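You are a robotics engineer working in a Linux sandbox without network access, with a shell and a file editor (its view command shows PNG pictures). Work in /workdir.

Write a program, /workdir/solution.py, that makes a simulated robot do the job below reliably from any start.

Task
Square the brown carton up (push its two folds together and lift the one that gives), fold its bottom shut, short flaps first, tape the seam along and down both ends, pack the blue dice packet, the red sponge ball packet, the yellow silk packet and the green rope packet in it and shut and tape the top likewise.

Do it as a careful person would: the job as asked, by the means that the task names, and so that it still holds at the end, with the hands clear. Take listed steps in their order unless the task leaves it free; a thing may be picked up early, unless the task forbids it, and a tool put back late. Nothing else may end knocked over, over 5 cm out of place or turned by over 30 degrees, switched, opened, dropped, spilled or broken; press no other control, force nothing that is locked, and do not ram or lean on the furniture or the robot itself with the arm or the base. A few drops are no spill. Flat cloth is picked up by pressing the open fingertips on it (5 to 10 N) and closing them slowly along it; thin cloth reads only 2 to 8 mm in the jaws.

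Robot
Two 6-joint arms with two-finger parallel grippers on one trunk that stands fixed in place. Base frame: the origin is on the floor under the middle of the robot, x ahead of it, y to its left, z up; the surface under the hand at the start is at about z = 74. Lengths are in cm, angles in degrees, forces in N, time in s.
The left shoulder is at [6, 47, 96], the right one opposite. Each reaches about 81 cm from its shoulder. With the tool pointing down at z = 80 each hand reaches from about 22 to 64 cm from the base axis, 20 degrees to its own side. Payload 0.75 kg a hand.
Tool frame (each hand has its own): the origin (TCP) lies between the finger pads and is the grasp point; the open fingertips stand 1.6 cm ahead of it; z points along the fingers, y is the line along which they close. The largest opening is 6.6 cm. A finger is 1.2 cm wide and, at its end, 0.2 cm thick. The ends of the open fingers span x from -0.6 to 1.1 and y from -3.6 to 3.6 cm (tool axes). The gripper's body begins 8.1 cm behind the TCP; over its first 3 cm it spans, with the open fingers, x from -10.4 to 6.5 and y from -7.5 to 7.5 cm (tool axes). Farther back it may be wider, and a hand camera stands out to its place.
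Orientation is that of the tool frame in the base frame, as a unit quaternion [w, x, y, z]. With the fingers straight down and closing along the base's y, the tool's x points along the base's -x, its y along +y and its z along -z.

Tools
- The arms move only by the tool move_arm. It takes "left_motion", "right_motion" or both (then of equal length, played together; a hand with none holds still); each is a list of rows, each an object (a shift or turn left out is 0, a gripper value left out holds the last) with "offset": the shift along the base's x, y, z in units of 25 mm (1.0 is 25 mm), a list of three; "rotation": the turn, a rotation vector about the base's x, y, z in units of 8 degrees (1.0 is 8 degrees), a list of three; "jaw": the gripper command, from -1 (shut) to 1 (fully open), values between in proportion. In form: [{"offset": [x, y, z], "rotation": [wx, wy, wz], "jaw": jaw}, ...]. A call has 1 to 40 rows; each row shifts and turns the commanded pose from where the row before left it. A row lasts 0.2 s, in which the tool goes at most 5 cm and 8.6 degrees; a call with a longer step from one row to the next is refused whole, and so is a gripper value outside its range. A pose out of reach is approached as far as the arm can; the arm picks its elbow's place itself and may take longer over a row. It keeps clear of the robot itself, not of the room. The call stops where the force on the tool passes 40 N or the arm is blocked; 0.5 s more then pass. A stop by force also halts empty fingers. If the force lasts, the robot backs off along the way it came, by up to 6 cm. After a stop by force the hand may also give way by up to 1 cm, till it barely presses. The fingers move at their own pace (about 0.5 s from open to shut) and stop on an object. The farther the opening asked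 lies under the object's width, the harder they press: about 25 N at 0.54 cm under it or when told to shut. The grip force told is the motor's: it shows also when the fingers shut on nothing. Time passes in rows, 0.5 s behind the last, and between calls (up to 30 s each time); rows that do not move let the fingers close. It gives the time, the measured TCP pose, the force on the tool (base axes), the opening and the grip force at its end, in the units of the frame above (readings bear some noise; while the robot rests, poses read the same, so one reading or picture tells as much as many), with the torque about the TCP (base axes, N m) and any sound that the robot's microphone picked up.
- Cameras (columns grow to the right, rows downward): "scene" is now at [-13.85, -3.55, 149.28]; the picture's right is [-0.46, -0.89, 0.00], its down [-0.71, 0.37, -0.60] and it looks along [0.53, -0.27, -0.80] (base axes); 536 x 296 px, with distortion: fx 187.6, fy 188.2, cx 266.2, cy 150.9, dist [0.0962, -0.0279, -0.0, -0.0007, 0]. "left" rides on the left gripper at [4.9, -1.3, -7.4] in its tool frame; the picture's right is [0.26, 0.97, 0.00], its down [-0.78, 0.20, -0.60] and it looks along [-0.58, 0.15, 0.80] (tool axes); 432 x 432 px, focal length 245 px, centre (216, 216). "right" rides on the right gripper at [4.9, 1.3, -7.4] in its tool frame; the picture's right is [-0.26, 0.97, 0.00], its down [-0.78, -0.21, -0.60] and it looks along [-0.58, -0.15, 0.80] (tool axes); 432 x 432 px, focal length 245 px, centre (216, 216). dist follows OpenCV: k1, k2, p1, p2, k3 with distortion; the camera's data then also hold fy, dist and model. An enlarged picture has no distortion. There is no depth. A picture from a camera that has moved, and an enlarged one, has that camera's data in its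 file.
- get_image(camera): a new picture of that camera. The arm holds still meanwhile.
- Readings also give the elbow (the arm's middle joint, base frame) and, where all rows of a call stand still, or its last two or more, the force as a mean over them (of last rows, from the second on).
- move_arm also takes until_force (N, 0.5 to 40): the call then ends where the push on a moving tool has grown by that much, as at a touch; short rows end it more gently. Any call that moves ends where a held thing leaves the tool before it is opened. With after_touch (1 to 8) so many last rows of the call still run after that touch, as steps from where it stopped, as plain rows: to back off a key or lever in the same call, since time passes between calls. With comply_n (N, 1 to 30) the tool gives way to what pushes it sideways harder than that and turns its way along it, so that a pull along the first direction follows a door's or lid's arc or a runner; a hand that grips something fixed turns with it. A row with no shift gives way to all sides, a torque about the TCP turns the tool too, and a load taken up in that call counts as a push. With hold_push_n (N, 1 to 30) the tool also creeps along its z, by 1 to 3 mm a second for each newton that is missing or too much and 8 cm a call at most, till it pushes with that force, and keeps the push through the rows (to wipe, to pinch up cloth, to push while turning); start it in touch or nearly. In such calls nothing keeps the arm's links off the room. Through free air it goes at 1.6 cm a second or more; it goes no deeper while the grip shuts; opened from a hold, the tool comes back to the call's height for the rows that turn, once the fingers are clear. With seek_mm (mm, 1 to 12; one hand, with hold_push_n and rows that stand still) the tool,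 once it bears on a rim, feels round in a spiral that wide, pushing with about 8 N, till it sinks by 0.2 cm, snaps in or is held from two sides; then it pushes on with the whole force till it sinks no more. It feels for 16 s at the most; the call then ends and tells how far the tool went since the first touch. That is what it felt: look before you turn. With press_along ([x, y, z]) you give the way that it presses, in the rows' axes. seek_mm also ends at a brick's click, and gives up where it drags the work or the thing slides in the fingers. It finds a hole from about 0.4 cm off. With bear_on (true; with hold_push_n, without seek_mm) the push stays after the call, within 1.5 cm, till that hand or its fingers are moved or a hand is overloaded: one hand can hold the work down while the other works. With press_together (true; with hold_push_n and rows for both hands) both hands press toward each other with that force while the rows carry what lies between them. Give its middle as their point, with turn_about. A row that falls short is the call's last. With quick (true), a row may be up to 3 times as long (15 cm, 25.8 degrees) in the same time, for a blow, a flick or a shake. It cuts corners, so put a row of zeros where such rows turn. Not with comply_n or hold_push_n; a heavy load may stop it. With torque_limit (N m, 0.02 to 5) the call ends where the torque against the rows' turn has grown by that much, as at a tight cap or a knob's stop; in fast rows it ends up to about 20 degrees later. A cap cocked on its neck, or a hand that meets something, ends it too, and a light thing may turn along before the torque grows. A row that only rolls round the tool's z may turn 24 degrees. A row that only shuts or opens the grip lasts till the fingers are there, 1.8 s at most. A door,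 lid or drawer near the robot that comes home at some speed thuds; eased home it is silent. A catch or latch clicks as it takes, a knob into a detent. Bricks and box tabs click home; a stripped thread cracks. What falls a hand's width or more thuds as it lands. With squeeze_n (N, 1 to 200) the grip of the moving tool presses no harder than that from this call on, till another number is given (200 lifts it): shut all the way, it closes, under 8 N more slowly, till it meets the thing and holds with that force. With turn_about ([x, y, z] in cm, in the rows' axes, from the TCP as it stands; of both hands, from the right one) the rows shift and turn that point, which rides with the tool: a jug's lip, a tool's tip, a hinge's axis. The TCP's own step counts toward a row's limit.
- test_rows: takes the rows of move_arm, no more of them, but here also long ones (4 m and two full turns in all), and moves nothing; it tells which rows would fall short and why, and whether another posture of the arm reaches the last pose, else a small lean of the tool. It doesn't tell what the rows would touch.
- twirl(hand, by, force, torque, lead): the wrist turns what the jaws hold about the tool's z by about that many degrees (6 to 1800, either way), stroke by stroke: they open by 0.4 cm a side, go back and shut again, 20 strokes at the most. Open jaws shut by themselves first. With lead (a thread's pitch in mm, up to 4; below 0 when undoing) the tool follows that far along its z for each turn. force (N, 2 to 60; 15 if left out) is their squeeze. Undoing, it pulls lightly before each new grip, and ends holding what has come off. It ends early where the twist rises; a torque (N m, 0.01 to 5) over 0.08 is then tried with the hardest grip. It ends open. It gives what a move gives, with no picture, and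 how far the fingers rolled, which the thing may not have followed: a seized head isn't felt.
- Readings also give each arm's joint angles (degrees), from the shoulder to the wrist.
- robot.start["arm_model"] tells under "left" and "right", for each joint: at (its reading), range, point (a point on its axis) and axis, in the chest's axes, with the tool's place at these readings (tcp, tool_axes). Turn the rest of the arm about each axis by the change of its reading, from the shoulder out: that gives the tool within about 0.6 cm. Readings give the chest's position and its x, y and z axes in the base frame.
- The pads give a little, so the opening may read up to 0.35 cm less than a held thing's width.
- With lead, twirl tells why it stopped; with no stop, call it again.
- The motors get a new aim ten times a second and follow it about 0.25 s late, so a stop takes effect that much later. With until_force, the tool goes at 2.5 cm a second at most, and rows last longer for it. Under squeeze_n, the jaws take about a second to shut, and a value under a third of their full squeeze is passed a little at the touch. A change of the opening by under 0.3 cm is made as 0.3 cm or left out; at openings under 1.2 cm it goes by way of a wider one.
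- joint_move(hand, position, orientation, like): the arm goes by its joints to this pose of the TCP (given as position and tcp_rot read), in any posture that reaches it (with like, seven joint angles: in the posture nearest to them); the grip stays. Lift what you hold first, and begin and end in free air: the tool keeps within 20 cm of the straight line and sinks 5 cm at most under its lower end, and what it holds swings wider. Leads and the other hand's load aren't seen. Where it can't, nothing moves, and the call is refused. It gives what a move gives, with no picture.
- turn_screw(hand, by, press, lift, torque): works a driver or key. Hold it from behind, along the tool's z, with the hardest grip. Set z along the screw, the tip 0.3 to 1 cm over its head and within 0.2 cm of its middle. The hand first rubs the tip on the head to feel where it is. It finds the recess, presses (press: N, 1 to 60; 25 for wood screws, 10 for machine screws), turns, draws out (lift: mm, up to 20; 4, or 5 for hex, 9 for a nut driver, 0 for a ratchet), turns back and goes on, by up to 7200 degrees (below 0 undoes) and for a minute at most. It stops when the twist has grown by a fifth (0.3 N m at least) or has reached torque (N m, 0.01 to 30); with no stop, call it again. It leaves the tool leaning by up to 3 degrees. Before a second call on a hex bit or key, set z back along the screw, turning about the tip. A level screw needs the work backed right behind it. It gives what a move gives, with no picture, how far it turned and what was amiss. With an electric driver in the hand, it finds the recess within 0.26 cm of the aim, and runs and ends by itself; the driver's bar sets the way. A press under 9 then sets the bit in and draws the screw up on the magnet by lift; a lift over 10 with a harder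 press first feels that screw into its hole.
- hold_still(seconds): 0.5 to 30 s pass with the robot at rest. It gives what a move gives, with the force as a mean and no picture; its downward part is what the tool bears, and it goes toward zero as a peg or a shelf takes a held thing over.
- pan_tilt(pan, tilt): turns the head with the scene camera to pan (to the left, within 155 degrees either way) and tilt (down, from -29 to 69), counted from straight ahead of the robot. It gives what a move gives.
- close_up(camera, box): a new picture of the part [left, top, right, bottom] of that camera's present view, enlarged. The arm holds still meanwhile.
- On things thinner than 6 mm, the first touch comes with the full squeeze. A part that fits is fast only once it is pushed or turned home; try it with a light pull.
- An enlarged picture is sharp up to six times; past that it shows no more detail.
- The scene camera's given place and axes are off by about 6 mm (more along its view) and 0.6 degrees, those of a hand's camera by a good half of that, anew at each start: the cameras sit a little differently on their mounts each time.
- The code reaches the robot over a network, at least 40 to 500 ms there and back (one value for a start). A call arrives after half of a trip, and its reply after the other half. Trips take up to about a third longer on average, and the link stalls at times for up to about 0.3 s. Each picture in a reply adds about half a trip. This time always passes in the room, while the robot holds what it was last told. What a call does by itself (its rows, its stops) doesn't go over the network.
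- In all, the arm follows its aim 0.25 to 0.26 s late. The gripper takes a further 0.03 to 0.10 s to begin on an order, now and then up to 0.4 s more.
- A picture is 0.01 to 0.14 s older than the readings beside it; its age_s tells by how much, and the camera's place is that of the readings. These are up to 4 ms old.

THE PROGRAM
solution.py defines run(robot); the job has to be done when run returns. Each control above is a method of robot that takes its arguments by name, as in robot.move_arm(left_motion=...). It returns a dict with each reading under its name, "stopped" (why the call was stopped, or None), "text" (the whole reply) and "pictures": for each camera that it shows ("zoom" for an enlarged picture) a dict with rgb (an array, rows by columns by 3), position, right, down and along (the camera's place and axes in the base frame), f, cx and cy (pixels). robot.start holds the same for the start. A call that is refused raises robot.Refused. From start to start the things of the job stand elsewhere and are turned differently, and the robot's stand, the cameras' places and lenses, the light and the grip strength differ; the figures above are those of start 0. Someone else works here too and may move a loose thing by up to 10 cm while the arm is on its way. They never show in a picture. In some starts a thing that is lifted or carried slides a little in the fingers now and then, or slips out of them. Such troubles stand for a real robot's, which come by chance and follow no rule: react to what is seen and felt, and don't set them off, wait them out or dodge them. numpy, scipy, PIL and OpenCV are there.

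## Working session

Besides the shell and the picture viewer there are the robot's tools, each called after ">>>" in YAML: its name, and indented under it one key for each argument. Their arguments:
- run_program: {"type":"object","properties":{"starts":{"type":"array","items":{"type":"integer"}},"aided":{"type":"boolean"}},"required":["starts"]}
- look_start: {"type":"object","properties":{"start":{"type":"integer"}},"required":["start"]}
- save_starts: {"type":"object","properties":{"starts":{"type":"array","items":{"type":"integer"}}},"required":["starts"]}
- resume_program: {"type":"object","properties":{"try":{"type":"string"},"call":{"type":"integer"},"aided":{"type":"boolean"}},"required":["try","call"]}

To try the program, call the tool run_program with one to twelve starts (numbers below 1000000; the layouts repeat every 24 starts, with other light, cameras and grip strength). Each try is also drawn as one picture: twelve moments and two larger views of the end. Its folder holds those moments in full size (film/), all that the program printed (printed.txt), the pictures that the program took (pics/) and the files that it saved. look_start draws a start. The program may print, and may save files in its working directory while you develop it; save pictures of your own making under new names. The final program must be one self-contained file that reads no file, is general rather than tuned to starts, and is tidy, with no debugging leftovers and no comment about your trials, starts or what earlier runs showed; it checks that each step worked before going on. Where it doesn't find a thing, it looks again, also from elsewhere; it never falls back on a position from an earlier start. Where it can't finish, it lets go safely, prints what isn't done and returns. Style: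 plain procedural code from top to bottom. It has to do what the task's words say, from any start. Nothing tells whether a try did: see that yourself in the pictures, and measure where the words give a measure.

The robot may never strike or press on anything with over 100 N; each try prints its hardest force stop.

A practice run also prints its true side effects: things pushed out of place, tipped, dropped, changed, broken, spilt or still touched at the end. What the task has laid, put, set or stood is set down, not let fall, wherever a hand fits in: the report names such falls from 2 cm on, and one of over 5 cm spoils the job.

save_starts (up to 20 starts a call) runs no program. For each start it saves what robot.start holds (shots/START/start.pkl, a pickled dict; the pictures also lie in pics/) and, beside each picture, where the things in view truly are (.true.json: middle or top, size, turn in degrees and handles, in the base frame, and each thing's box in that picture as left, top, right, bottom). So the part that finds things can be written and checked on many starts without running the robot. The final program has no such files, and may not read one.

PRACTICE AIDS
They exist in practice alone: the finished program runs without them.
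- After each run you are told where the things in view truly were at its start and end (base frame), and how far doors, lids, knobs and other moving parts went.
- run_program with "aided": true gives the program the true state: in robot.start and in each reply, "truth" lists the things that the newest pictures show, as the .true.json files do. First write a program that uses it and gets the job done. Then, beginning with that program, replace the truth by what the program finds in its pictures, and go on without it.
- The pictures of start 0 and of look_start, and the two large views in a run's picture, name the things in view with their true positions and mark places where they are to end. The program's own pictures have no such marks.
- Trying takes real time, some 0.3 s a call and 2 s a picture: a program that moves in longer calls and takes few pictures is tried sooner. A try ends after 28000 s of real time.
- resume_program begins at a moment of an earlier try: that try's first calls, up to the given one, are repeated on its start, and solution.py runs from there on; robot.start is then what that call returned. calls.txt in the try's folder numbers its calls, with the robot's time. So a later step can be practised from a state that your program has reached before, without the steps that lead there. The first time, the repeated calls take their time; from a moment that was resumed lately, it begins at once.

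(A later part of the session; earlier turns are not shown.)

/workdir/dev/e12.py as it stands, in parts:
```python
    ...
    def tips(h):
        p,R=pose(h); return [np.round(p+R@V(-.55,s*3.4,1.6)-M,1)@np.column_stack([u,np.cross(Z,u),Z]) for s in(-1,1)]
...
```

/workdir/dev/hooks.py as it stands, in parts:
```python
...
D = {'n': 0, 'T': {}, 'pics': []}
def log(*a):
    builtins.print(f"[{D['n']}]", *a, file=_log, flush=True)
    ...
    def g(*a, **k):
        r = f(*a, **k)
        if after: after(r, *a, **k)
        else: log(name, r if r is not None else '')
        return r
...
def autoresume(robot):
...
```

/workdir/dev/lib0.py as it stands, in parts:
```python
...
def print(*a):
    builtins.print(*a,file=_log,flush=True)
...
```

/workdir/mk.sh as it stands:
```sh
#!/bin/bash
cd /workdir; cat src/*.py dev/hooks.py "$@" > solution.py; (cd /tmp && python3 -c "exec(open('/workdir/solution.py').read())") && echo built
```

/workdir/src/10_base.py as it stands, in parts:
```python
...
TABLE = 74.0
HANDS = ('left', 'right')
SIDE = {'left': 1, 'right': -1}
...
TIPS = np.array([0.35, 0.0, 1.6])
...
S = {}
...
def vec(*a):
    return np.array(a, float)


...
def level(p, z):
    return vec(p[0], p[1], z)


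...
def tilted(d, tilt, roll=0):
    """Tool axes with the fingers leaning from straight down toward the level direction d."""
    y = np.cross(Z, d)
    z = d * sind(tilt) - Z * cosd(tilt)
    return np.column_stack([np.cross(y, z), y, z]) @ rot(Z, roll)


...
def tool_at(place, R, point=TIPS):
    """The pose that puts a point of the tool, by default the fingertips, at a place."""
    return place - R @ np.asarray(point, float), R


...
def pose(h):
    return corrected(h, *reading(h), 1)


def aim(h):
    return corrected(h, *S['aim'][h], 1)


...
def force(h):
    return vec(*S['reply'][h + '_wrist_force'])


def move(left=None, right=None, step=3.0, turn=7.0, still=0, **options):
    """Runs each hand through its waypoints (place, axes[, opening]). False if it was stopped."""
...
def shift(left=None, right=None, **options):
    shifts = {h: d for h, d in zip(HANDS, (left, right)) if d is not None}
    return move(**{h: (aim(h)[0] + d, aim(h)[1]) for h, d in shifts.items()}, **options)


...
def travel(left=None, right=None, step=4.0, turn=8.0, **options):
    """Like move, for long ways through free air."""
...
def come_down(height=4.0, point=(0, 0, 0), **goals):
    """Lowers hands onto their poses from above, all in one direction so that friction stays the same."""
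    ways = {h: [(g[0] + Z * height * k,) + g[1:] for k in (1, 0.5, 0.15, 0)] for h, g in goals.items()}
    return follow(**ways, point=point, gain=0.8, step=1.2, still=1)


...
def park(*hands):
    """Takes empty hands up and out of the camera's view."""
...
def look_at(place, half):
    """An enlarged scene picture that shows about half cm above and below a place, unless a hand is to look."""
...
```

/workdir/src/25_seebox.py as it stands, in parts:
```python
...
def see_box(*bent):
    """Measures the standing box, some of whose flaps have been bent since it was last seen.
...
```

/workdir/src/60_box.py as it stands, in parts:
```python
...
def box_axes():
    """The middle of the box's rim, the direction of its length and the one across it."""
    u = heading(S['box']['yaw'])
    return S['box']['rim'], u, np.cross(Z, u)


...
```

```bash
cd /workdir; python3 dev/sm.py 169 | grep -v "held thing left\|: {\|tuck2.*MOVED\|let_gun_go\|'release'" | awk '/^==/{n=0} n++<10' | cut -c1-165; for d in runs/169_*; do echo $d $(grep -B3 "ck flare" $d/log.txt | grep " box \[" | tail -1 | cut -c1-40) "|" $(grep -B3 "ck pack" $d/log.txt | grep " box \[" | tail -1 | sed 's/fit.*skew//' | cut -c1-80); done
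```

```text
== 169_start45 square:87 stand:128 short:143 long:246 tape:280 flip:460 pack:547 short2:798 long2:910 tape2:969 end:1240
   pack [755] MOVED stock tray [42.7 21.2 75.2] [43.9, 21.2, 74.6] hand 16 ['lift', 'shift', 'move', 'call']
   short2 [828] MOVED blue dice packet [37.2 -21.7 76.1] [37.1, -22.9, 76.1] hand 15 ['push_short_flaps', 'follow', 'move', 'call']
   short2 [828] MOVED red sponge ball packet [44.3 -11.9 76.8] [44.5, -13.3, 76.8] hand 14 ['push_short_flaps', 'follow', 'move', 'call']
   short2 [828] MOVED yellow silk packet [44.5 -21.2 77.7] [44.5, -22.6, 77.7] hand 13 ['push_short_flaps', 'follow', 'move', 'call']
   short2 [828] MOVED green rope packet [36.8 -12.4 76.4] [37.0, -13.5, 76.4] hand 15 ['push_short_flaps', 'follow', 'move', 'call']
   tape2 (-1,F)F
== 169_start69 square:87 stand:144 short:159 long:262 tape:296 flip:477 pack:564 short2:907 long2:1002 tape2:1061 end:1286
   pack [649] box [50.3 -27.3 84.3] -95 fit 0.23 err [-0.6 9.9] -39 skew 4/-0 [0 -2 -36 -39] [0 1 -27 -25]
   pack [650] box [47.6 -26.9 84.3] -97 fit 0.27 err [-3.2 10.2] -41 skew 0/-0 [-1 -3 -35 -37] [0 1 -27 -25]
   pack [651] box [48.1 -31.3 84.3] -59 fit 0.26 err [-2.8 5.8] -3 skew -0/-0 [0 1 -34 -28] [0 1 -27 -25]
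   pack [652] box [48.1 -31.3 84.3] -60 fit 0.34 err [-2.8 5.8] -4 skew -0/-0 [-2 1 -35 -29] [0 1 -27 -25]
   pack [653] box [38.8 -40.2 84.3] -95 fit 0.32 err [-12. -3.1] -39 skew -1/-0 [-1 -1 -35 -37] [0 1 -27 -25]
   pack [654] box [39. -40.4 84.3] -94 fit 0.38 err [-11.8 -3.3] -38 skew 2/-0 [0 0 -36 -36] [0 1 -27 -25]
   pack [655] box [36.3 -2. 84.3] -93 fit 0.25 err [-14.5 35.2] -37 skew -3/-0 [0 2 -36 -35] [0 1 -27 -25]
   pack [656] box [36.4 -2.2 84.3] -93 fit 0.32 err [-14.5 34.9] -37 skew -1/-0 [0 1 -35 -35] [0 1 -27 -25]
   pack [657] box [58.2 -28.6 84.3] -97 fit 0.37 err [7.4 8.6] -41 skew 4/-0 [14 0 -35 -36] [0 1 -27 -25]
== 169_start101 square:86 stand:142 short:157 long:260 tape:294 flip:473 pack:560 short2:829 long2:924 tape2:983 end:1181
   pack [774] green [48. 18. 76.3] 95 err [0.3 -0.3] 11
== 169_start107 square:86 stand:146 short:161 long:264 tape:298 flip:515 pack:623 short2:892 long2:987 tape2:1046 end:1243
   pack [645] blue [63. 18.6 76. ] 91 err [1.2 0.4] 11
   pack [827] MOVED stock tray [51.7 18. 74.6] [49.6, 18.4, 74.6] hand 12 ['draw_near', 'follow', 'move', 'call']
== 169_start109 square:86 stand:217 short:232 long:335 tape:369 flip:549 pack:636 short2:887 long2:982 tape2:1041 end:1242
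== 169_start110 square:86 stand:182 short:197 long:300 tape:334 flip:513 pack:600 short2:880 long2:975 tape2:1034 end:1307
   pack [770] MOVED yellow silk packet [31.6 -1.6 75.2] [37.1, -2.8, 75.2] hand 7 ['pick', 'follow', 'move', 'call']
   pack [772] right sees yellow NOT FOUND
   pack [825] green [50.2 16.4 76.3] 83 err [0.6 -0.3] 8
   tape2 (-1,F)F
== 169_start116 square:68 stand:127 short:142 long:245 tape:279 flip:456 pack:543 short2:804 long2:899 tape2:958 end:1153
   pack [743] MOVED green rope packet [50.1 15.7 76.3] [42.4, 12.3, 76.3] hand 7 ['pick', 'follow', 'move', 'call']
   pack [745] left sees green NOT FOUND
== 169_start117 square:86 stand:128 short:143 long:246 tape:280 flip:460 pack:547 short2:798 long2:893 tape2:952 end:1149
   pack [601] blue [31.6 0.3 75.4] 116 err [1.7 0.5] 0
== 169_start119 square:87 stand:145 short:160 long:263 tape:297 flip:477 pack:564 short2:834 long2:929 tape2:988 end:1187
   pack [786] MOVED green rope packet [29.9 0.4 75.7] [35.2, 1.1, 75.7] hand 9 ['pick', 'travel', 'move', 'call']
   pack [787] right sees green [34.2 1. 75.7] 125 err [-1. -0.1] 8
   pack [788] MOVED green rope packet [35.2 1.1 75.7] [38.8, 1.5, 75.7] hand 28 ['park', 'shift', 'move', 'call']
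== 169_start131 square:87 stand:149 short:164 long:267 tape:301 flip:482 pack:569 short2:861 long2:956 tape2:1015 end:1247
   pack [591] blue [62.8 18.6 76. ] 91 err [1. 0.4] 11
   pack [627] MOVED green rope packet [35.4 -2. 75.7] [40.9, -1.3, 75.7] hand 7 ['pick', 'follow', 'move', 'call']
   pack [630] right sees green NOT FOUND
   pack [796] MOVED stock tray [51.7 18. 74.6] [49.8, 18.2, 74.6] hand 12 ['draw_near', 'follow', 'move', 'call']
   home [1208] MOVED red tape gun [55.7 -43.8 77.9] [55.5, -44.2, 76.9] hand 6 ['slide_gun', 'jaws', 'move', 'call']
== 169_start133 square:87 stand:165 short:180 long:283 tape:317 flip:498 pack:606 short2:900 long2:1120 tape2:1179 end:1452
   pack [808] MOVED red sponge ball packet [38.5 -5.9 75.9] [31.7, -9.2, 75.9] hand 8 ['pick', 'follow', 'move', 'call']
   pack [810] right sees red NOT FOUND
   tape2 (-1,F)F
== 169_start1077 square:86 stand:127 short:142 long:247 tape:281 flip:461 pack:548 short2:799 long2:894 tape2:953 end:1153
   short [159] box [39.6 -20.1 91.6] -114 fit 0.55 err [1.5 -0.4] 9 skew -2/-10 [-1 -1 -5 2] [0 -1 -1 0]
   pack [756] MOVED stock tray [42.6 21.3 75.2] [43.5, 21.2, 74.6] hand 15 ['lift', 'shift', 'move', 'call']
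runs/169_start101 [542] box [ 40.1 -15.9 84.3] -6 fit 0.9 | [560] box [ 40.6 -13.7 84.3] -7 -1/-1 [ -1 1 -27 -27] [ -1 0 -27 -27]
runs/169_start107 [585] box [ 50.4 -16.5 84.3] -2 fit 0.9 | [623] box [ 43. -14.2 84.3] -9 -1/-1 [ -5 0 -32 -30] [ -5 0 -32 -30]
runs/169_start1077 [530] box [ 42.8 -16.4 84.3] -6 fit 0.9 | [548] box [ 43.2 -15.6 84.3] -5 -3/-3 [ -4 1 -36 -29] [ -4 0 -36 -28]
runs/169_start109 [618] box [ 41.4 -15.6 84.3] -8 fit 0.9 | [636] box [ 41.9 -13.5 84.3] -8 1/1 [ -1 1 -27 -29] [ -1 0 -27 -28]
runs/169_start110 [582] box [ 40.7 -15.7 84.3] -5 fit 0.9 | [600] box [ 41.2 -13.8 84.3] -5 -0/-0 [ -3 1 -28 -27] [ -3 0 -28 -27]
runs/169_start116 [525] box [ 43.3 -16.5 84.3] -7 fit 0.8 | [543] box [ 43.5 -15.5 84.3] -8 -2/-2 [ -1 0 -32 -30] [ -1 0 -32 -30]
runs/169_start117 [529] box [ 42. -15.7 84.3] -10 fit 0. | [547] box [ 42.2 -14.5 84.3] -8 -4/-4 [ -4 0 -33 -27] [ -4 0 -33 -26]
runs/169_start119 [546] box [ 42. -16. 84.3] -7 fit 0.9 | [564] box [ 42.4 -14. 84.3] -8 2/2 [ 0 0 -28 -29] [ 0 0 -28 -29]
runs/169_start131 [551] box [ 44.3 -16.7 84.3] -6 fit 0.8 | [569] box [ 44.9 -16.1 84.3] -7 -1/-1 [ -4 0 -38 -25] [ -4 0 -38 -26]
runs/169_start133 [568] box [ 46.5 -16.4 84.3] -5 fit 0.9 | [606] box [ 41.8 -13.9 84.3] -12 -0/-0 [ 0 -1 -30 -28] [ 0 0 -30 -27]
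runs/169_start45 [529] box [ 41.2 -16.2 84.3] -7 fit 0.9 | [547] box [ 41.6 -14.3 84.3] -5 -3/-3 [ -4 2 -32 -33] [ -4 0 -32 -32]
runs/169_start69 [546] box [ 41.7 -15.8 84.3] -6 fit 0.9 | [564] box [ 42. -14.2 84.3] -5 -2/-2 [ -4 1 -29 -33] [ -4 0 -29 -32]
```

```bash
cd /workdir && awk '/ck flip/,/ck flare/' runs/169_start107/log.txt | grep -v "^\[[0-9]*\]      A" | cut -c1-200 | sed 's/  */ /g' | grep -v " l\[\|t=" | head -40; awk '/ck flip/,/ck flare/' runs/169_start107/log.txt | grep " l\[" | sed 's/  */ /g' | sed 's/\([a-z]*=[-0-9]* \)//g' | cut -c1-150;  sed -n '/^\[6[2-4][0-9]\]/p' runs/169_start69/log.txt | cut -c1-170 | sed 's/  */ /g'
```

```text
[524] flip (180, 55, 0) l [ 0.9 0.5 -0.8] [1.4 0.1 0.8] F16 r [ 0.2 -0.2 -0.4] [-1.6 -0. -0.3] F-10
[526] flip (180, 55, 0) l [ 0.9 0.7 -1.1] [1.2 0.4 1. ] F4 r [ 0.3 -0.1 -0.2] [-0.9 -0.3 -0.5] F-10
[528] flip (180, 55, 0) l [ 0.7 0.8 -1.3] [1. 0.5 0.7] F3 r [ 0.3 0. -0.1] [-0.6 -0.2 -0.6] F-12
[531] flip (180, 64, 2.5) l [ 1.7 1.3 -1.1] [ 1.2 -0.2 2.1] F6 r [0.5 0.7 0.2] [ 0. -0.2 -0.9] F-14
[533] flip (180, 74, 5) l [ 1.8 1.4 -0.3] [0.2 0.4 2.3] F8 r [0.5 0.9 0.1] [-0. 0.1 -1.4] F-18
[535] flip (180, 83, 7.5) l [1.3 1.4 0.2] [-0.1 0.7 2. ] F9 r [0.2 1.1 0.2] [ 0. 0.3 -0.7] F-18
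[537] flip (180, 90, 9) l [1. 1.4 1.4] [-1.1 0.2 1.4] F14 r [-0.1 1.2 0.1] [ 0.1 0.6 -0.2] F-20
[539] flip (180, 90, 9) l [0.7 1.5 1.2] [-1. 0. 0.6] F23 r [-0.1 1.3 0.1] [ 0.2 0.4 -0.2] F-19
[542] flip (200, 90, 9) l [0.3 1.4 0.7] [-0.6 -0.1 -0.1] F16 r [-0.4 1.3 -0.1] [0.4 0.4 0.4] F-15
[544] flip (220, 90, 9) l [0.2 1.5 0.3] [-0.6 0.3 0. ] F16 r [-0.4 1.4 -0.3] [-0. 0.8 0.4] F-15
[546] flip (240, 90, 9) l [0.1 1.5 0.2] [-0.5 0.4 -0.1] F15 r [-0.3 1.4 -0.5] [-0.5 0.9 0.2] F-15
[548] flip (260, 90, 9) l [0. 1.4 0.1] [-0.5 0.2 -0.2] F15 r [-0.1 1.3 -0.6] [-0.7 0.7 -0.2] F-14
[550] flip (280, 90, 9) l [-0.2 1.2 0. ] [-0.5 -0.1 -0.5] F14 r [ 0.5 1. -0.5] [-0.1 0.5 -1.5] F-13
[552] flip (300, 90, 9) l [-0.8 0.6 -0.3] [ 0. -0.3 -1.4] F13 r [ 1. 0.4 -0. ] [ 0.6 0.1 -2.5] F-14
[554] flip (320, 90, 9) l [-0.9 0.4 -0.6] [ 0.7 -0.3 -1.4] F17 r [0.9 0.3 0.6] [ 1.2 -0.4 -1.8] F-14
[556] flip (340, 90, 9) l [-0.7 0.3 -0.7] [ 0.9 0.3 -1.1] F22 r [0.5 0.2 0.5] [ 1. -0.5 -0.6] F-12
[558] flip (360, 90, 9) l [-0.5 0.3 -0.6] [ 0.6 0.4 -0.8] F22 r [0.2 0.1 0.4] [ 1.1 -0.6 -0.2] F-13
[561] flip (0, 83, 6) l [-0.5 0.2 0.1] [ 0.2 -0.3 -0.8] F23 r [ 0.1 -0.1 0.6] [ 0.9 -0.8 -0.5] F-14
[563] flip (0, 74, 2) l [-0.9 0.2 0.4] [-0.1 -0.6 -1.2] F21 r [-0.4 -0.3 0.2] [-0. -0.1 0.4] F-14
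[565] flip (0, 67, 0) l [0.8 1.1 0.3] [-0.4 -0.1 1.4] F17 r [-1.7 0.5 -0.3] [-0.1 0.3 3.4] F-10
[567] flip (0, 63, -1.0) l [1.4 1.6 0.2] [-0. 0.4 2.4] F19 r [-1.5 1.3 0. ] [ 0.4 -1. 4.2] F-12
[569] flip (0, 61, -1.75) l [1.5 1.9 0.8] [-0.9 -0.7 1.8] F12 r [-0.3 1.4 0.7] [ 0.7 -2.1 2.4] F-17
[571] flip (0, 59, -2.5) l [0.9 1.7 0.8] [-0.5 -0.5 0.9] F15 r [ 0.4 1.2 -0.1] [-1.1 1.9 -2.2] F-10
[573] flip (0, 57, -3.25) l [0.6 1.6 0.9] [-0.2 -0.1 0.5] F15 r [ 0.1 1.1 -0.7] [-0.8 2.1 -1.6] F-10
[575] flip (0, 55, -4.0) l [0.6 1.5 0.9] [-0.1 -0.1 0.6] F18 r [ 0.1 1. -0.9] [-0.6 1.1 -1.3] F-12
[584] box [ 50.5 -16.5 84.3] -2 fit 0.82 err [0.6 0.4] 1 skew 0/0 [-5 0 0 0] [-5 0 0 1]
[585] box [ 50.4 -16.5 84.3] -2 fit 0.91 err [0.5 0.4] 1 skew 0/0 [-5 1 -1 0] [-5 0 -1 1]
[522] l[42.7 -8.2 84. ] F[-11 16 4] r[ 40.2 -24.4 84.4] F[-7 -8 4] [39.5, -24.0, 86.6] -8.0 90
[524] l[43.3 -8.1 83.9] F[-11 17 4] r[ 40.5 -24.3 84.4] F[-7 -9 5] [39.5, -23.9, 86.6] -8.0 90
[526] l[43.3 -8. 83.7] F[ 8 3 -2] r[ 40.6 -24.2 84.6] F[-4 -9 3] [39.5, -23.8, 86.8] -8.0 90
[528] l[43.2 -7.9 83.5] F[ 9 2 -7] r[ 40.6 -24.1 84.7] F[ -5 -11 3] [39.5, -23.7, 86.9] -8.0 91
[531] l[44.3 -7.5 86.2] F[12 5 -8] r[ 40.9 -23.5 87.5] F[ -4 -14 4] [39.5, -23.1, 87.6] -8.0 94
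[533] l[44.3 -7.4 89.5] F[14 6 -8] r[ 40.9 -23.3 89.9] F[ -4 -18 4] [39.4, -23.1, 87.5] -9.0 92
[535] l[43.9 -7.3 92.5] F[18 7 -9] r[ 40.7 -23.1 92.5] F[ -1 -18 4] [39.1, -22.9, 90.1] -9.0 90
[537] l[43.5 -7.3 95.2] F[11 12 -2] r[ 40.4 -22.9 93.9] F[ -8 -19 4] [38.9, -22.5, 91.6] -8.0 86
[539] l[43.2 -7.2 95. ] F[-2 24 2] r[ 40.3 -22.8 93.9] F[ -8 -18 3] [38.8, -22.5, 91.5] -7.0 87
[542] l[42.8 -7.1 94.5] F[ 3 15 3] r[ 40.1 -22.7 93.7] F[-10 -14 4] [39.4, -22.6, 91.1] -8.0 89
[544] l[42.7 -7.1 94.2] F[ 3 16 4] r[ 40.1 -22.7 93.5] F[-10 -14 1] [40.2, -22.8, 91.0] -7.0 90
[546] l[42.6 -7.1 94. ] F[ 2 15 5] r[ 40.2 -22.7 93.3] F[-10 -14 -5] [41.0, -22.9, 91.1] -7.0 91
[548] l[42.6 -7.1 93.9] F[ 5 14 4] r[ 40.4 -22.8 93.1] F[ -6 -13 -9] [41.8, -23.1, 91.6] -5.0 91
[550] l[42.3 -7.3 93.9] F[ 5 13 3] r[ 41. -23.2 93.3] F[ -2 -13 -14] [42.8, -23.4, 92.5] 167.0 91
[552] l[41.6 -7.8 93.5] F[ 6 12 2] r[ 41.5 -23.8 93.8] F[ 0 -14 -16] [43.4, -23.8, 93.9] 171.0 94
[554] l[41.4 -8. 93.2] F[-2 18 1] r[ 41.3 -24. 94.4] F[ 9 -15 -13] [43.0, -23.9, 95.3] 171.0 96
[556] l[41.6 -8.1 93.1] F[-10 23 2] r[ 40.8 -24. 94.3] F[ 11 -14 -10] [42.1, -23.9, 95.9] 171.0 95
[558] l[41.9 -8.2 93.2] F[-8 23 -2] r[ 40.5 -24. 94.2] F[ 9 -14 -7] [41.1, -24.0, 96.4] 171.0 94
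[561] l[41.8 -8.3 90.9] F[-13 25 2] r[ 40.4 -24.2 91.5] F[ 7 -15 -1] [40.9, -24.2, 93.6] 171.0 92
[563] l[41.5 -8.3 87.2] F[-13 23 4] r[ 39.9 -24.4 87. ] F[ 1 -14 3] [40.4, -24.3, 89.0] 171.0 89
[565] l[43.4 -7.6 85.1] F[-11 19 5] r[ 38.6 -23.4 84.5] F[ -6 -10 3] [46.0, -23.8, 79.7] 174.0 87
[567] l[44. -7.1 84. ] F[-8 20 4] r[ 39. -22.6 83.8] F[-11 -10 5] [48.5, -24.9, 79.2] 160.0 90
[569] l[44.1 -6.9 83.9] F[ 4 11 5] r[ 40.2 -22.7 83.8] F[-17 -15 16] [49.7, -24.7, 79.2] 164.0 90
[571] l[43.4 -7. 83.9] F[ 0 15 5] r[ 40.9 -23. 82.9] F[-7 -9 2] [50.0, -24.7, 79.2] 168.0 90
[573] l[43.2 -7. 84. ] F[ 1 15 6] r[ 40.5 -23. 82.4] F[ -2 -10 -5] [50.0, -24.6, 79.2] 168.0 90
[575] l[43.2 -7.1 84. ] F[ 0 19 7] r[ 40.5 -23.1 82.1] F[ -3 -12 -8] [50.1, -24.7, 79.2] 168.0 90
[578] l[37.5 -5.7 82.1] F[ 11 -12 -8] r[ 39.1 -25.9 82.7] F[ 8 2 -7] [49.5, -24.5, 79.2] 177.0 90
[621] right sees blue [29.6 0. 75.4] 117 err [-0.4 0.6] -1
[625] right sees blue [29.6 0. 75.4] 118 err [-0.4 0.6] 0
[635] sits 0.2 [-19. -48.]
[642] lowered [-0.1 0.1 1.7]
[648] blue [30.2 -1. 75.4] 118 err [0. 0.2] 0
[649] box [ 50.3 -27.3 84.3] -95 fit 0.23 err [-0.6 9.9] -39 skew 4/-0 [ 0 -2 -36 -39] [ 0 1 -27 -25]
```

```bash
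cd /workdir && cat > dev/fl.py <<'E'
import re,sys,glob,numpy as np
for d in sorted(glob.glob(f'/workdir/runs/{sys.argv[1]}_*')):
    t=open(d+'/log.txt').read()
    if 'ck flare' not in t and 'flip (' not in t: continue
    t=t[t.find('ck flip') if 'ck flip' in t else 0:t.find('ck flare') if 'ck flare' in t else None]
    rows=[]
    for l in t.splitlines():
        m=re.search(r' l\[(.*?)\] F.*? r\[(.*?)\] F.*\[([-\d., ]+)\] (\S+) (\S+)$',l)
        if m:
            a,b,c=(np.array([float(x) for x in re.split('[ ,]+',g.strip())]) for g in m.groups()[:3])
            rows.append((a,b,c,float(m.group(5))))
    print(d[-9:],'thud' if 'thud' in t else '    ','dz',' '.join(f'{c[2]-(a[2]+b[2])/2:.1f}' for k,(a,b,c,_) in enumerate(rows) if k in(0,3,4,5,6,7,8,13,17,18,19,20,21,22,23)),'| z',' '.join(f'{c[2]:.1f}' for a,b,c,_ in rows[18:24]),'| dx',' '.join(f'{c[0]-b[0]:.1f}' for k,(a,b,c,_) in enumerate(rows) if k in(0,8,17,19,20,21,25)))
E
python3 dev/fl.py 169; grep -l thud runs/1[3-6]*/log.txt | wc -l; for f in runs/1[3-6]*/log.txt; do awk '/ck flip/,/ck flare/' $f | grep -q thud && echo -n "$(basename $(dirname $f)) "; done
```

```text
_start101      dz 2.3 2.8 0.9 -1.7 -2.6 -3.0 -2.9 -0.3 3.0 3.0 3.2 -5.5 -4.5 -4.2 -4.1 | z 94.3 90.0 79.2 79.2 79.2 79.2 | dx -0.1 -1.0 0.9 0.9 0.9 0.2 0.2
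_start107      dz 2.4 2.8 0.8 -2.2 -2.4 -3.0 -3.0 -1.1 2.7 2.4 1.9 -5.1 -4.7 -4.6 -4.2 | z 93.6 89.0 79.7 79.2 79.2 79.2 | dx -0.7 -1.5 0.6 0.5 7.4 9.5 9.6
start1077      dz 2.3 2.8 1.6 -2.0 -2.2 -2.8 -2.8 -1.3 2.0 2.2 2.0 -5.2 -4.9 -4.2 -3.9 | z 93.3 88.8 79.6 79.2 79.3 79.3 | dx -0.8 -1.4 1.1 1.1 7.1 6.4 4.5
_start109      dz 2.3 3.1 0.2 -2.3 -2.8 -3.5 -3.4 -0.4 3.2 3.2 2.4 -5.7 -4.5 -4.5 -3.8 | z 94.4 89.7 79.2 79.2 79.2 79.3 | dx 0.8 0.1 1.3 1.3 3.5 2.6 2.0
_start110 thud dz 2.5 2.7 0.2 -2.2 -3.0 -3.5 -3.0 -0.4 3.2 3.0 2.6 -6.0 -4.5 -4.2 -4.2 | z 94.3 90.1 79.2 79.2 79.2 79.2 | dx -0.3 -1.4 0.5 0.4 1.8 1.0 0.8
_start116 thud dz 2.3 3.2 0.7 -2.0 -2.5 -3.0 -3.0 -1.3 2.5 2.3 2.0 -5.5 -4.9 -4.4 -3.4 | z 93.6 88.8 79.3 79.2 79.3 79.3 | dx -0.4 -1.1 1.4 1.3 5.0 4.5 3.2
_start117      dz 2.2 3.2 0.8 -1.8 -2.4 -2.8 -2.8 -1.7 2.3 2.4 2.0 -5.2 -4.9 -4.2 -3.9 | z 93.4 89.0 79.5 79.2 79.3 79.3 | dx -0.8 -1.6 1.4 1.4 4.2 3.7 2.1
_start119      dz 2.3 2.9 0.6 -2.1 -2.7 -3.4 -2.9 -0.1 3.3 3.2 2.4 -5.0 -4.6 -4.4 -3.6 | z 94.4 89.6 79.8 79.2 79.2 79.3 | dx 0.2 -0.6 0.3 0.3 4.2 3.3 2.4
_start131      dz 2.3 2.9 1.2 -1.8 -2.4 -2.9 -2.5 -0.8 2.4 2.1 2.0 -5.2 -4.7 -4.6 -4.6 | z 93.4 88.8 79.5 79.2 79.2 79.2 | dx -0.7 -1.4 0.2 0.2 3.5 3.4 3.1
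_start133      dz 2.3 3.0 0.7 -2.2 -2.7 -3.2 -3.0 -0.7 3.0 3.0 1.9 -5.3 -4.6 -4.5 -3.9 | z 94.1 89.2 79.4 79.2 79.2 79.2 | dx 0.5 -0.2 1.5 1.5 9.7 8.8 8.3
9_start45      dz 2.3 3.0 0.7 -1.8 -2.5 -2.9 -2.8 -1.8 2.2 2.2 1.9 -5.6 -4.9 -4.3 -3.8 | z 93.4 88.7 79.3 79.2 79.3 79.3 | dx -0.8 -1.6 1.5 1.4 3.9 3.4 1.8
9_start69      dz 2.3 3.0 0.9 -2.0 -2.6 -3.1 -2.8 -1.1 2.2 2.1 2.2 -5.6 -4.8 -4.7 -4.1 | z 93.4 89.0 79.2 79.2 79.2 79.2 | dx -0.4 -1.2 1.0 0.9 2.7 2.1 1.5
12
141_start3 146_start15 151_start41 155_start65 160_start74 160_start91 169_start110 169_start116 
```

```bash
cd /workdir && python3 dev/pp.py 169_start107:528 169_start107:531 169_start107:533 169_start107:535 169_start107:561 169_start107:563 169_start107:565 169_start107:567 169_start107:569; cat dev/pp.py
```

```text
import sys
exec(open('/workdir/dev/off.py').read())
ims=[]
for a in sys.argv[1:]:
    d,n=a.split(':'); r=pickle.load(open(glob.glob(f'/workdir/runs/{d}/p{int(n):04d}.pkl')[0],'rb')); cam=use(r); im=cam['rgb'].copy()
    if r['cam']=='right' and 'is_taped' in r['by']:
        rim,u,w=box_axes()
        for k in (4.8,-4.8): line(im,cam,[rim+u*11.4-Z*1+w*k,rim+u*11.4-Z*(6 if upright() else 4.7)+w*k])
    text(im,a); ims.append(im)
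tile(ims,2 if len(ims)<5 else 3,scale=1 if len(ims)<5 else 0.8)
```

View /workdir/view/a.png

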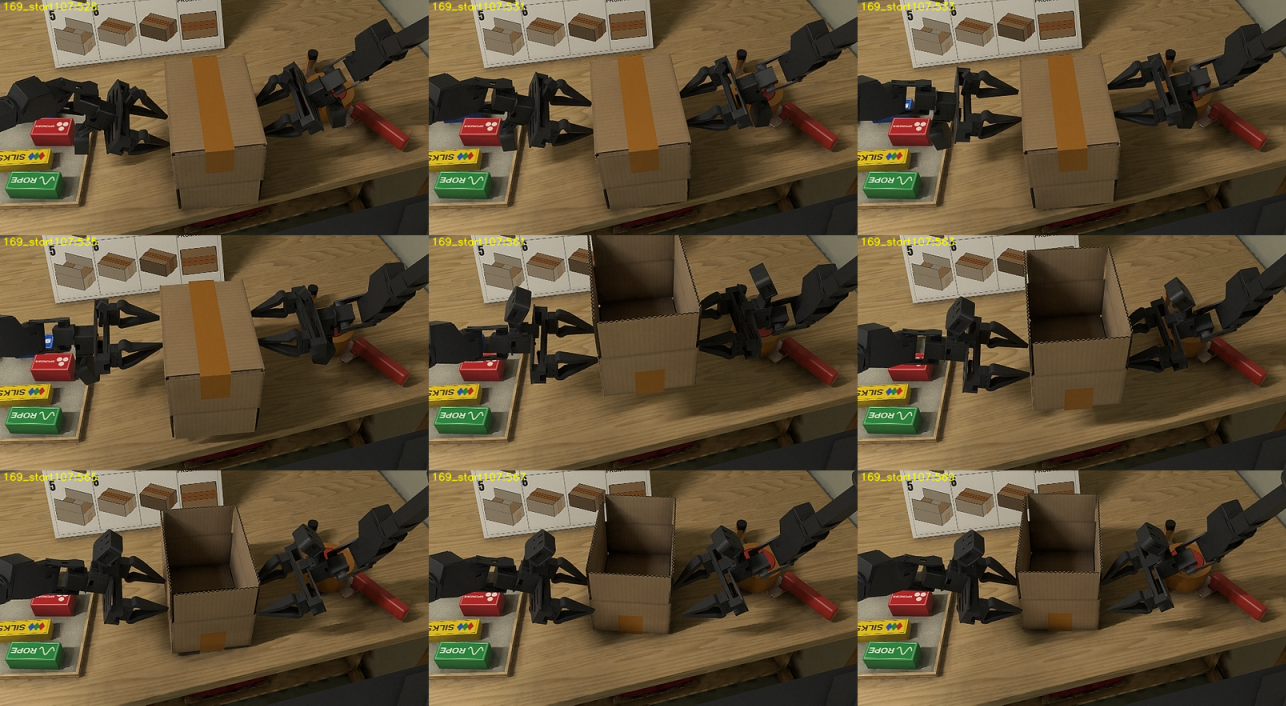

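```bash
cd /workdir && cat > dev/x3.py <<'E'
def boxz():
    look_at(level(S['box']['rim'],87),22); c=D['T']['brown carton']; return vec(*c['centre']),c['tilt']
def run(robot):
    autoresume(robot); D['stage']='x'
    for tilt,push,roll,h0 in ((55,9,180,0),(55,18,180,0),(65,9,180,1),(72,9,180,4),(65,9,0,1)):
        rim,_,w=box_axes(); middle=level(rim,TABLE+10.8)
        def at(h, roll, tilt, height, off=0.0):
            out = w * SIDE[h]
            return tool_at(middle + Z * height + out * (7.85 + off), tilted(-out, tilt, roll * SIDE[h])) + (6.6,)
        travel(**{h: at(h, roll, tilt, 17, 5) for h in HANDS})
        come_down(8, **{h: at(h, roll, tilt, h0, 1.8) for h in HANDS}, point=TIPS)
        shift(left=-w * 2.3, right=w * 2.3, step=0.5, still=2)
        P=dict(hold_push_n=push, press_together=True)
        def rep(tag):
            c,t=boxz(); tips={h:pose(h)[0]+pose(h)[1]@TIPS for h in HANDS}
            log(tag,f"box {c[2]:.1f} {t} tips {tips['left'][2]:.1f} {tips['right'][2]:.1f} sep {(tips['left']-tips['right'])@w:.2f} F {force('left')@w:.0f} {force('right')@w:.0f} Fz {force('left')[2]:.0f} {force('right')[2]:.0f}")
        log('---',tilt,push,roll)
        move(**{h:aim(h) for h in HANDS},still=10,**P); rep('pressed')
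        for k in (1.5,1.5,1.5,-1.5,-1.5,-1.5):
            shift(left=Z*k,right=Z*k,step=0.75,still=1,**P); rep(f'{k}')
        shift(left=w * 5, right=-w * 5, step=0.7)
        shift(left=w * 3 + Z * 16, right=Z * 16 - w * 3, step=2)
        park(*HANDS); see_box()
E
./mk.sh dev/x3.py; grep "ck flip" runs/169_start101/log.txt
```

```text
built
[473] #### ck flip t=914.4
```

>>> resume_program:
  try: "169_start101"
  call: 473
  aided: true

```text
start 101: the program ran to its end; ended at 1118 s after 133 calls; force stops 1, the hardest at 40 N; side effects: none; picture: runs/170_start101/film.png
truly, at the start (base frame, cm): blue dice packet middle [40.4, 16.0, 76.0], turned -93.0 degrees; brown carton inside top [42.6, -9.0, 81.8], turned -96.0 degrees; red sponge ball packet middle [47.4, 20.9, 76.5], turned -98.0 degrees; yellow silk packet middle [53.5, 15.3, 75.8], turned -94.0 degrees; green rope packet middle [60.0, 18.6, 76.3], turned -99.0 degrees; brown carton front bottom flap middle [38.2, -8.5, 74.2], turned to 0.0 degrees (shut 90.0, open 0.0); brown carton left bottom flap middle [39.0, -5.1, 74.8], turned to 0.0 degrees (shut 90.0, open 0.0); brown carton back bottom flap middle [36.8, -23.5, 75.1], turned to 0.0 degrees (shut 90.0, open 0.0); brown carton left wall middle [47.4, -5.9, 74.8], turned to 2.0 degrees (shut 90.0, open 0.0); brown carton back wall middle [45.6, -24.3, 75.1], turned to 178.0 degrees (shut 90.0, open 0.0); brown carton left top flap middle [55.9, -6.7, 74.8], turned to 0.0 degrees (shut 90.0, open 0.0); brown carton front top flap middle [55.9, -10.3, 74.2], turned to 0.0 degrees (shut 90.0, open 0.0)
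truly, at the end (base frame, cm): brown carton middle [38.6, -23.8, 86.6], turned -7.0 degrees; blue dice packet middle [40.4, 16.0, 76.0], turned -93.0 degrees; brown carton inside top [39.6, -16.2, 91.1], turned -7.0 degrees; red sponge ball packet middle [47.4, 20.9, 76.5], turned -98.0 degrees; yellow silk packet middle [53.5, 15.3, 75.8], turned -94.0 degrees; green rope packet middle [60.0, 18.6, 76.3], turned -99.0 degrees; red tape gun middle [46.0, -46.4, 76.9], turned 25.0 degrees; brown carton front bottom flap middle [39.1, -20.0, 91.7], turned to 90.0 degrees (shut 90.0, open 0.0); brown carton left bottom flap middle [32.3, -15.2, 91.2], turned to 91.8 degrees (shut 90.0, open 0.0); brown carton front top flap middle [38.6, -23.7, 77.8], turned to 1.1 degrees (shut 90.0, open 0.0); brown carton left wall middle [28.5, -14.7, 86.6], turned to 89.9 degrees (shut 90.0, open 0.0); brown carton back bottom flap middle [40.1, -12.3, 91.7], turned to 90.0 degrees (shut 90.0, open 0.0); brown carton left top flap middle [28.5, -14.7, 78.2], turned to 0.0 degrees (shut 90.0, open 0.0)
truly, parts that move: brown carton front bottom flap turns from 90 (shut) to 0 (open) degrees: 0 at the start, -2.6 to 90.7 on the way, 90 at the end; brown carton left bottom flap turns from 90 (shut) to 0 (open) degrees: 0 at the start, 0 to 168.1 on the way, 91.8 at the end; brown carton back bottom flap turns from 90 (shut) to 0 (open) degrees: 0 at the start, -4.1 to 90.7 on the way, 90 at the end; brown carton left wall turns from 90 (shut) to 0 (open) degrees: 2 at the start, 2 to 135 on the way, 89.9 at the end; brown carton back wall turns from 90 (shut) to 0 (open) degrees: 178 at the start, 45 to 178 on the way, 90.1 at the end; brown carton left top flap turns from 90 (shut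) to 0 (open) degrees: 0 at the start, 0 to 0 on the way, 0 at the end; brown carton front top flap turns from 90 (shut) to 0 (open) degrees: 0 at the start, -6.1 to 4.9 on the way, 1.1 at the end; brown carton back top flap turns from 90 (shut) to 0 (open) degrees: 0 at the start, -0.9 to 4.8 on the way, 0.2 at the end
```

```bash
cd /workdir; cat runs/170*/log.txt | cut -c1-150; cat runs/170*/printed.txt | tail -5
```

```text
[473] 169_start101 flip 0.42
[479] --- 55 9 180
[481] pressed box 86.6 90 tips 83.9 84.3 sep 16.57 F 18 -13 Fz 4 4
[483] 1.5 box 86.7 90 tips 84.0 84.9 sep 16.61 F 12 -9 Fz -4 -9
[485] 1.5 box 87.7 94 tips 84.6 86.5 sep 16.54 F 12 -12 Fz -6 -6
[487] 1.5 box 88.7 98 tips 85.3 88.0 sep 16.42 F 12 -15 Fz -11 -6
[489] -1.5 box 88.2 96 tips 85.5 87.4 sep 16.58 F 22 -19 Fz 0 5
[491] -1.5 box 86.8 91 tips 85.4 85.9 sep 16.68 F 14 -16 Fz 4 5
[493] -1.5 box 86.8 91 tips 83.7 84.4 sep 16.74 F 16 -17 Fz 4 6
[500] box [ 40.3 -15.8  91.6] -7 fit 0.85 err [0.3 0. ] -1 skew 0/0 [90 90 90 88] [90 93 90 90]
[506] --- 55 18 180
[508] pressed box 86.9 91 tips 83.4 84.1 sep 16.69 F 26 -23 Fz 5 5
[510] 1.5 box 87.2 92 tips 83.6 84.7 sep 16.73 F 21 -19 Fz -3 -8
[512] 1.5 box 88.3 95 tips 84.5 86.3 sep 16.67 F 26 -24 Fz -4 -4
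[514] 1.5 box 88.9 99 tips 85.2 87.9 sep 16.58 F 25 -23 Fz -8 -4
[515]   STOP row 3 (left hand): the arm was blocked (hand on something outside); the command call move
[516] -1.5 box 86.6 90 tips 85.4 87.2 sep 16.87 F -3 1 Fz -2 -5
[518] -1.5 box 87.3 93 tips 84.2 86.0 sep 16.83 F 16 -11 Fz 4 4
[520] -1.5 box 88.0 95 tips 82.6 84.3 sep 16.89 F 22 -17 Fz 3 5
[527] box [ 40.6 -14.   91.6] -11 fit 0.75 err [0.3 0. ] -0 skew -0/-0 [90 90 91 87] [90 92 90 90]
[533] --- 65 9 180
[535] pressed box 86.6 90 tips 85.2 85.4 sep 16.44 F 16 -14 Fz 5 4
[537] 1.5 box 86.7 90 tips 85.1 86.1 sep 16.48 F 9 -10 Fz -4 -9
[539] 1.5 box 87.9 95 tips 85.6 87.6 sep 16.37 F 10 -14 Fz -9 -8
[541] 1.5 box 88.1 95 tips 86.8 89.1 sep 16.38 F 12 -14 Fz -9 -7
[543] -1.5 box 87.5 93 tips 87.2 88.3 sep 16.53 F 21 -21 Fz 3 5
[545] -1.5 box 86.6 90 tips 86.6 86.9 sep 16.56 F 16 -16 Fz 4 5
[547] -1.5 box 86.6 90 tips 85.1 85.4 sep 16.59 F 16 -16 Fz 5 5
[554] box [ 40.6 -13.7  91.6] -10 fit 0.75 err [0.2 0. ] -0 skew -0/1 [90 90 90 86] [90 92 90 90]
[560] --- 72 9 180
[562] pressed box 86.7 90 tips 88.0 88.4 sep 16.25 F 15 -15 Fz 5 4
[564] 1.5 box 86.8 90 tips 87.9 89.1 sep 16.31 F 11 -11 Fz -5 -8
[566] 1.5 box 87.7 94 tips 88.6 90.7 sep 16.27 F 11 -14 Fz -8 -7
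[568] 1.5 box 86.6 90 tips 90.5 92.4 sep 10.77 F -4 0 Fz -7 -7
[570] -1.5 box 86.6 90 tips 91.3 92.4 sep 9.66 F 12 -10 Fz 5 11
[572] -1.5 box 86.6 90 tips 89.3 92.5 sep 9.79 F 17 -16 Fz 4 32
[573]   STOP row 2 (right hand):  at 40 N  call move
[574] -1.5 box 86.6 90 tips 88.7 92.5 sep 9.89 F -4 -2 Fz -3 -1
[580] box [ 39.6 -16.5  91.6] -8 fit 0.83 err [0.3 0. ] 0 skew 0/1 [90 90 92 86] [90 92 90 90]
[586] --- 65 9 0
[588] pressed box 86.7 90 tips 85.0 85.4 sep 16.43 F 17 -13 Fz 4 5
[590] 1.5 box 86.9 91 tips 84.8 86.3 sep 16.44 F 10 -10 Fz -5 -9
[592] 1.5 box 88.3 96 tips 85.2 87.8 sep 16.33 F 10 -13 Fz -10 -6
[594] 1.5 box 88.8 98 tips 86.2 89.4 sep 16.25 F 9 -15 Fz -11 -5
[596] -1.5 box 88.2 96 tips 86.7 88.5 sep 16.45 F 21 -20 Fz 0 5
[598] -1.5 box 87.2 92 tips 86.2 87.1 sep 16.55 F 12 -14 Fz 2 4
[600] -1.5 box 87.0 91 tips 84.6 85.5 sep 16.55 F 19 -15 Fz 4 5
[606] box [ 39.9 -16.1  91.6] -7 fit 0.86 err [0.3 0.1] -0 skew -0/0 [90 90 92 86] [90 92 90 90]
```

```bash
cd /workdir && grep -n "gun rest" -B6 -A3 src/50_flat.py | sed -n 1,60p; grep -n "def gun_is_handy" -A6 src/*.py; grep -n "^GUN_" src/20_see.py; cat > dev/x3.py <<'E'
def boxz():
    look_at(level(S['box']['rim'],87),22); c=D['T']['brown carton']; return vec(*c['centre']),c['tilt']
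def run(robot):
    autoresume(robot); D['stage']='x'
    for tr_,roll,h0 in ((85,180,1.5),(80,180,0.5),(76,180,0),(80,0,-0.5),(76,0,-0.5),(72,0,-0.5)):
        rim,_,w=box_axes(); middle=level(rim,TABLE+10.8); tilt={'left':55,'right':tr_}
        def at(h, height, off=0.0):
            out = w * SIDE[h]
            return tool_at(middle + Z * height + out * (7.85 + off), tilted(-out, tilt[h], roll * SIDE[h])) + (6.6,)
        travel(**{h: at(h, 17, 5) for h in HANDS})
        come_down(8, **{h: at(h, h0, 1.8) for h in HANDS}, point=TIPS)
        shift(left=-w * 2.3, right=w * 2.3, step=0.5, still=2)
        P=dict(hold_push_n=9, press_together=True)
        def rep(tag):
            c,t=boxz(); tips={h:pose(h)[0]+pose(h)[1]@TIPS for h in HANDS}
            log(tag,f"box {c[2]:.1f} {t} tips {tips['left'][2]:.1f} {tips['right'][2]:.1f} d {c[2]-tips['right'][2]:.1f} tilt {np.degrees(np.arccos(-pose('right')[1][2,2])):.0f} F {force('left')@w:.0f} {force('right')@w:.0f}")
        log('---',tr_,roll)
        move(**{h:aim(h) for h in HANDS},still=10,**P); rep('pressed')
        for a,b in ((2.5,0.8),(1.7,1.7),(1.5,1.5),(-2.8,-1.2),(-1.5,-1.4),(-1.4,-1.4)):
            shift(left=Z*a,right=Z*b,step=0.75,still=1,**P); rep(f'{b}')
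        shift(left=w * 5, right=-w * 5, step=0.7)
        shift(left=w * 3 + Z * 16, right=Z * 16 - w * 3, step=2)
        park(*HANDS); see_box()
E
./mk.sh dev/x3.py
```

```text
73-        park('right')
74-    S['gun'] = insist('the tape gun', find_gun)[:2]
75-
76-
77-def gun_is_handy(place, yaw, slack):
78-    """Whether the gun lies clear of the carton, and so that the wrist can take it either way round."""
79:    return (40 - slack < place[0] < 58 and -5 - slack < place[1] - S['gun rest'][0][1] < 2 + slack
80-            and 14 - slack < wrap(yaw - bearing(place - shoulder('right'))) < 47)
81-
82-
83-def make_room():
84-    """Chooses where the gun is to rest between its uses, and slides it there unless it lies well as it is."""
85-    x, y, z = S['gun'][0]
86-    place = vec(np.clip(x, 42, 46), min(y, S['tray'][:, 1].min() - 52), z)
87:    S['gun rest'] = place, bearing(place - shoulder('right')) + 24
88-    if not gun_is_handy(*S['gun'], 0):
89:        slide_gun(*S['gun rest'])
90-
91-
92-# ---------------------------------------------------------------- squaring the carton up
src/50_flat.py:77:def gun_is_handy(place, yaw, slack):
src/50_flat.py-78-    """Whether the gun lies clear of the carton, and so that the wrist can take it either way round."""
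src/50_flat.py-79-    return (40 - slack < place[0] < 58 and -5 - slack < place[1] - S['gun rest'][0][1] < 2 + slack
src/50_flat.py-80-            and 14 - slack < wrap(yaw - bearing(place - shoulder('right'))) < 47)
src/50_flat.py-81-
src/50_flat.py-82-
src/50_flat.py-83-def make_room():
19:GUN_HANDLE = block((-15.35, -3.3), (-2.9, -0.7), (-1.5, 1.5))
20:GUN_HUB = drum(3.5, 0.75, 3.7, (2.5,))
21:GUN_ROLL = drum(3.5, 0.75, 5.5, (-2.4, 2.4))
22:GUN_PLATE = np.array([(-4, -3.1, -2.9), (-4, 2.5, -2.9), (6.1, 2.9, -2.9), (14.8, -4.7, -2.9), (14, -5.6, -2.9)])
23:GUN_ROLLER = vec(14.1, -5.0, 0)
24:GUN_TAPE = np.vstack([drum(14.1, -5.0, 1.25, (-2.4, 2.4)), block((7.6,), (4.4,), (-2.4, 2.4))])
25:GUN_HEIGHT = TABLE + 2.9
28:GUN_FACES = {0: (0, 2.9), 180: (0, 2.9), -90: (21.3, 4.9), 90: (6.5, 4.6)}
built
```

>>> resume_program:
  try: "169_start101"
  call: 473
  aided: true

```text
start 101: the program ran to its end; ended at 1167 s after 161 calls; force stops 0; side effects: none; picture: runs/171_start101/film.png
truly, at the start (base frame, cm): blue dice packet middle [40.4, 16.0, 76.0], turned -93.0 degrees; brown carton inside top [42.6, -9.0, 81.8], turned -96.0 degrees; red sponge ball packet middle [47.4, 20.9, 76.5], turned -98.0 degrees; yellow silk packet middle [53.5, 15.3, 75.8], turned -94.0 degrees; green rope packet middle [60.0, 18.6, 76.3], turned -99.0 degrees; brown carton front bottom flap middle [38.2, -8.5, 74.2], turned to 0.0 degrees (shut 90.0, open 0.0); brown carton left bottom flap middle [39.0, -5.1, 74.8], turned to 0.0 degrees (shut 90.0, open 0.0); brown carton back bottom flap middle [36.8, -23.5, 75.1], turned to 0.0 degrees (shut 90.0, open 0.0); brown carton left wall middle [47.4, -5.9, 74.8], turned to 2.0 degrees (shut 90.0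, open 0.0); brown carton back wall middle [45.6, -24.3, 75.1], turned to 178.0 degrees (shut 90.0, open 0.0); brown carton left top flap middle [55.9, -6.7, 74.8], turned to 0.0 degrees (shut 90.0, open 0.0); brown carton front top flap middle [55.9, -10.3, 74.2], turned to 0.0 degrees (shut 90.0, open 0.0)
truly, at the end (base frame, cm): brown carton middle [42.1, -22.8, 86.6], turned -5.0 degrees; blue dice packet middle [40.4, 16.0, 76.0], turned -93.0 degrees; brown carton inside top [42.8, -15.2, 91.1], turned -5.0 degrees; red sponge ball packet middle [47.4, 20.9, 76.5], turned -98.0 degrees; yellow silk packet middle [53.5, 15.3, 75.8], turned -94.0 degrees; green rope packet middle [60.0, 18.6, 76.3], turned -99.0 degrees; red tape gun middle [46.0, -46.4, 76.9], turned 25.0 degrees; brown carton front bottom flap middle [42.5, -19.0, 91.7], turned to 90.0 degrees (shut 90.0, open 0.0); brown carton left bottom flap middle [35.5, -14.5, 91.2], turned to 92.1 degrees (shut 90.0, open 0.0); brown carton left wall middle [31.7, -14.2, 86.6], turned to 89.9 degrees (shut 90.0, open 0.0); brown carton front top flap middle [42.1, -22.8, 77.8], turned to 0.1 degrees (shut 90.0, open 0.0); brown carton back bottom flap middle [43.1, -11.3, 91.7], turned to 89.8 degrees (shut 90.0, open 0.0); brown carton left top flap middle [31.7, -14.2, 78.2], turned to 0.0 degrees (shut 90.0, open 0.0)
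truly, parts that move: brown carton front bottom flap turns from 90 (shut) to 0 (open) degrees: 0 at the start, 0 to 90.2 on the way, 90 at the end; brown carton left bottom flap turns from 90 (shut) to 0 (open) degrees: 0 at the start, 0 to 94.2 on the way, 92.1 at the end; brown carton back bottom flap turns from 90 (shut) to 0 (open) degrees: 0 at the start, 0 to 90.6 on the way, 89.8 at the end; brown carton left wall turns from 90 (shut) to 0 (open) degrees: 2 at the start, 2 to 89.9 on the way, 89.9 at the end; brown carton back wall turns from 90 (shut) to 0 (open) degrees: 178 at the start, 90.1 to 178 on the way, 90.1 at the end; brown carton left top flap turns from 90 (shut) to 0 (open) degrees: 0 at the start, 0 to 0 on the way, 0 at the end; brown carton front top flap turns from 90 (shut) to 0 (open) degrees: 0 at the start, 0 to 1 on the way, 0.1 at the end; brown carton right bottom flap turns from 90 (shut) to 0 (open) degrees: 94.1 at the start, 93.5 to 94.1 on the way, 93.5 at the end
```

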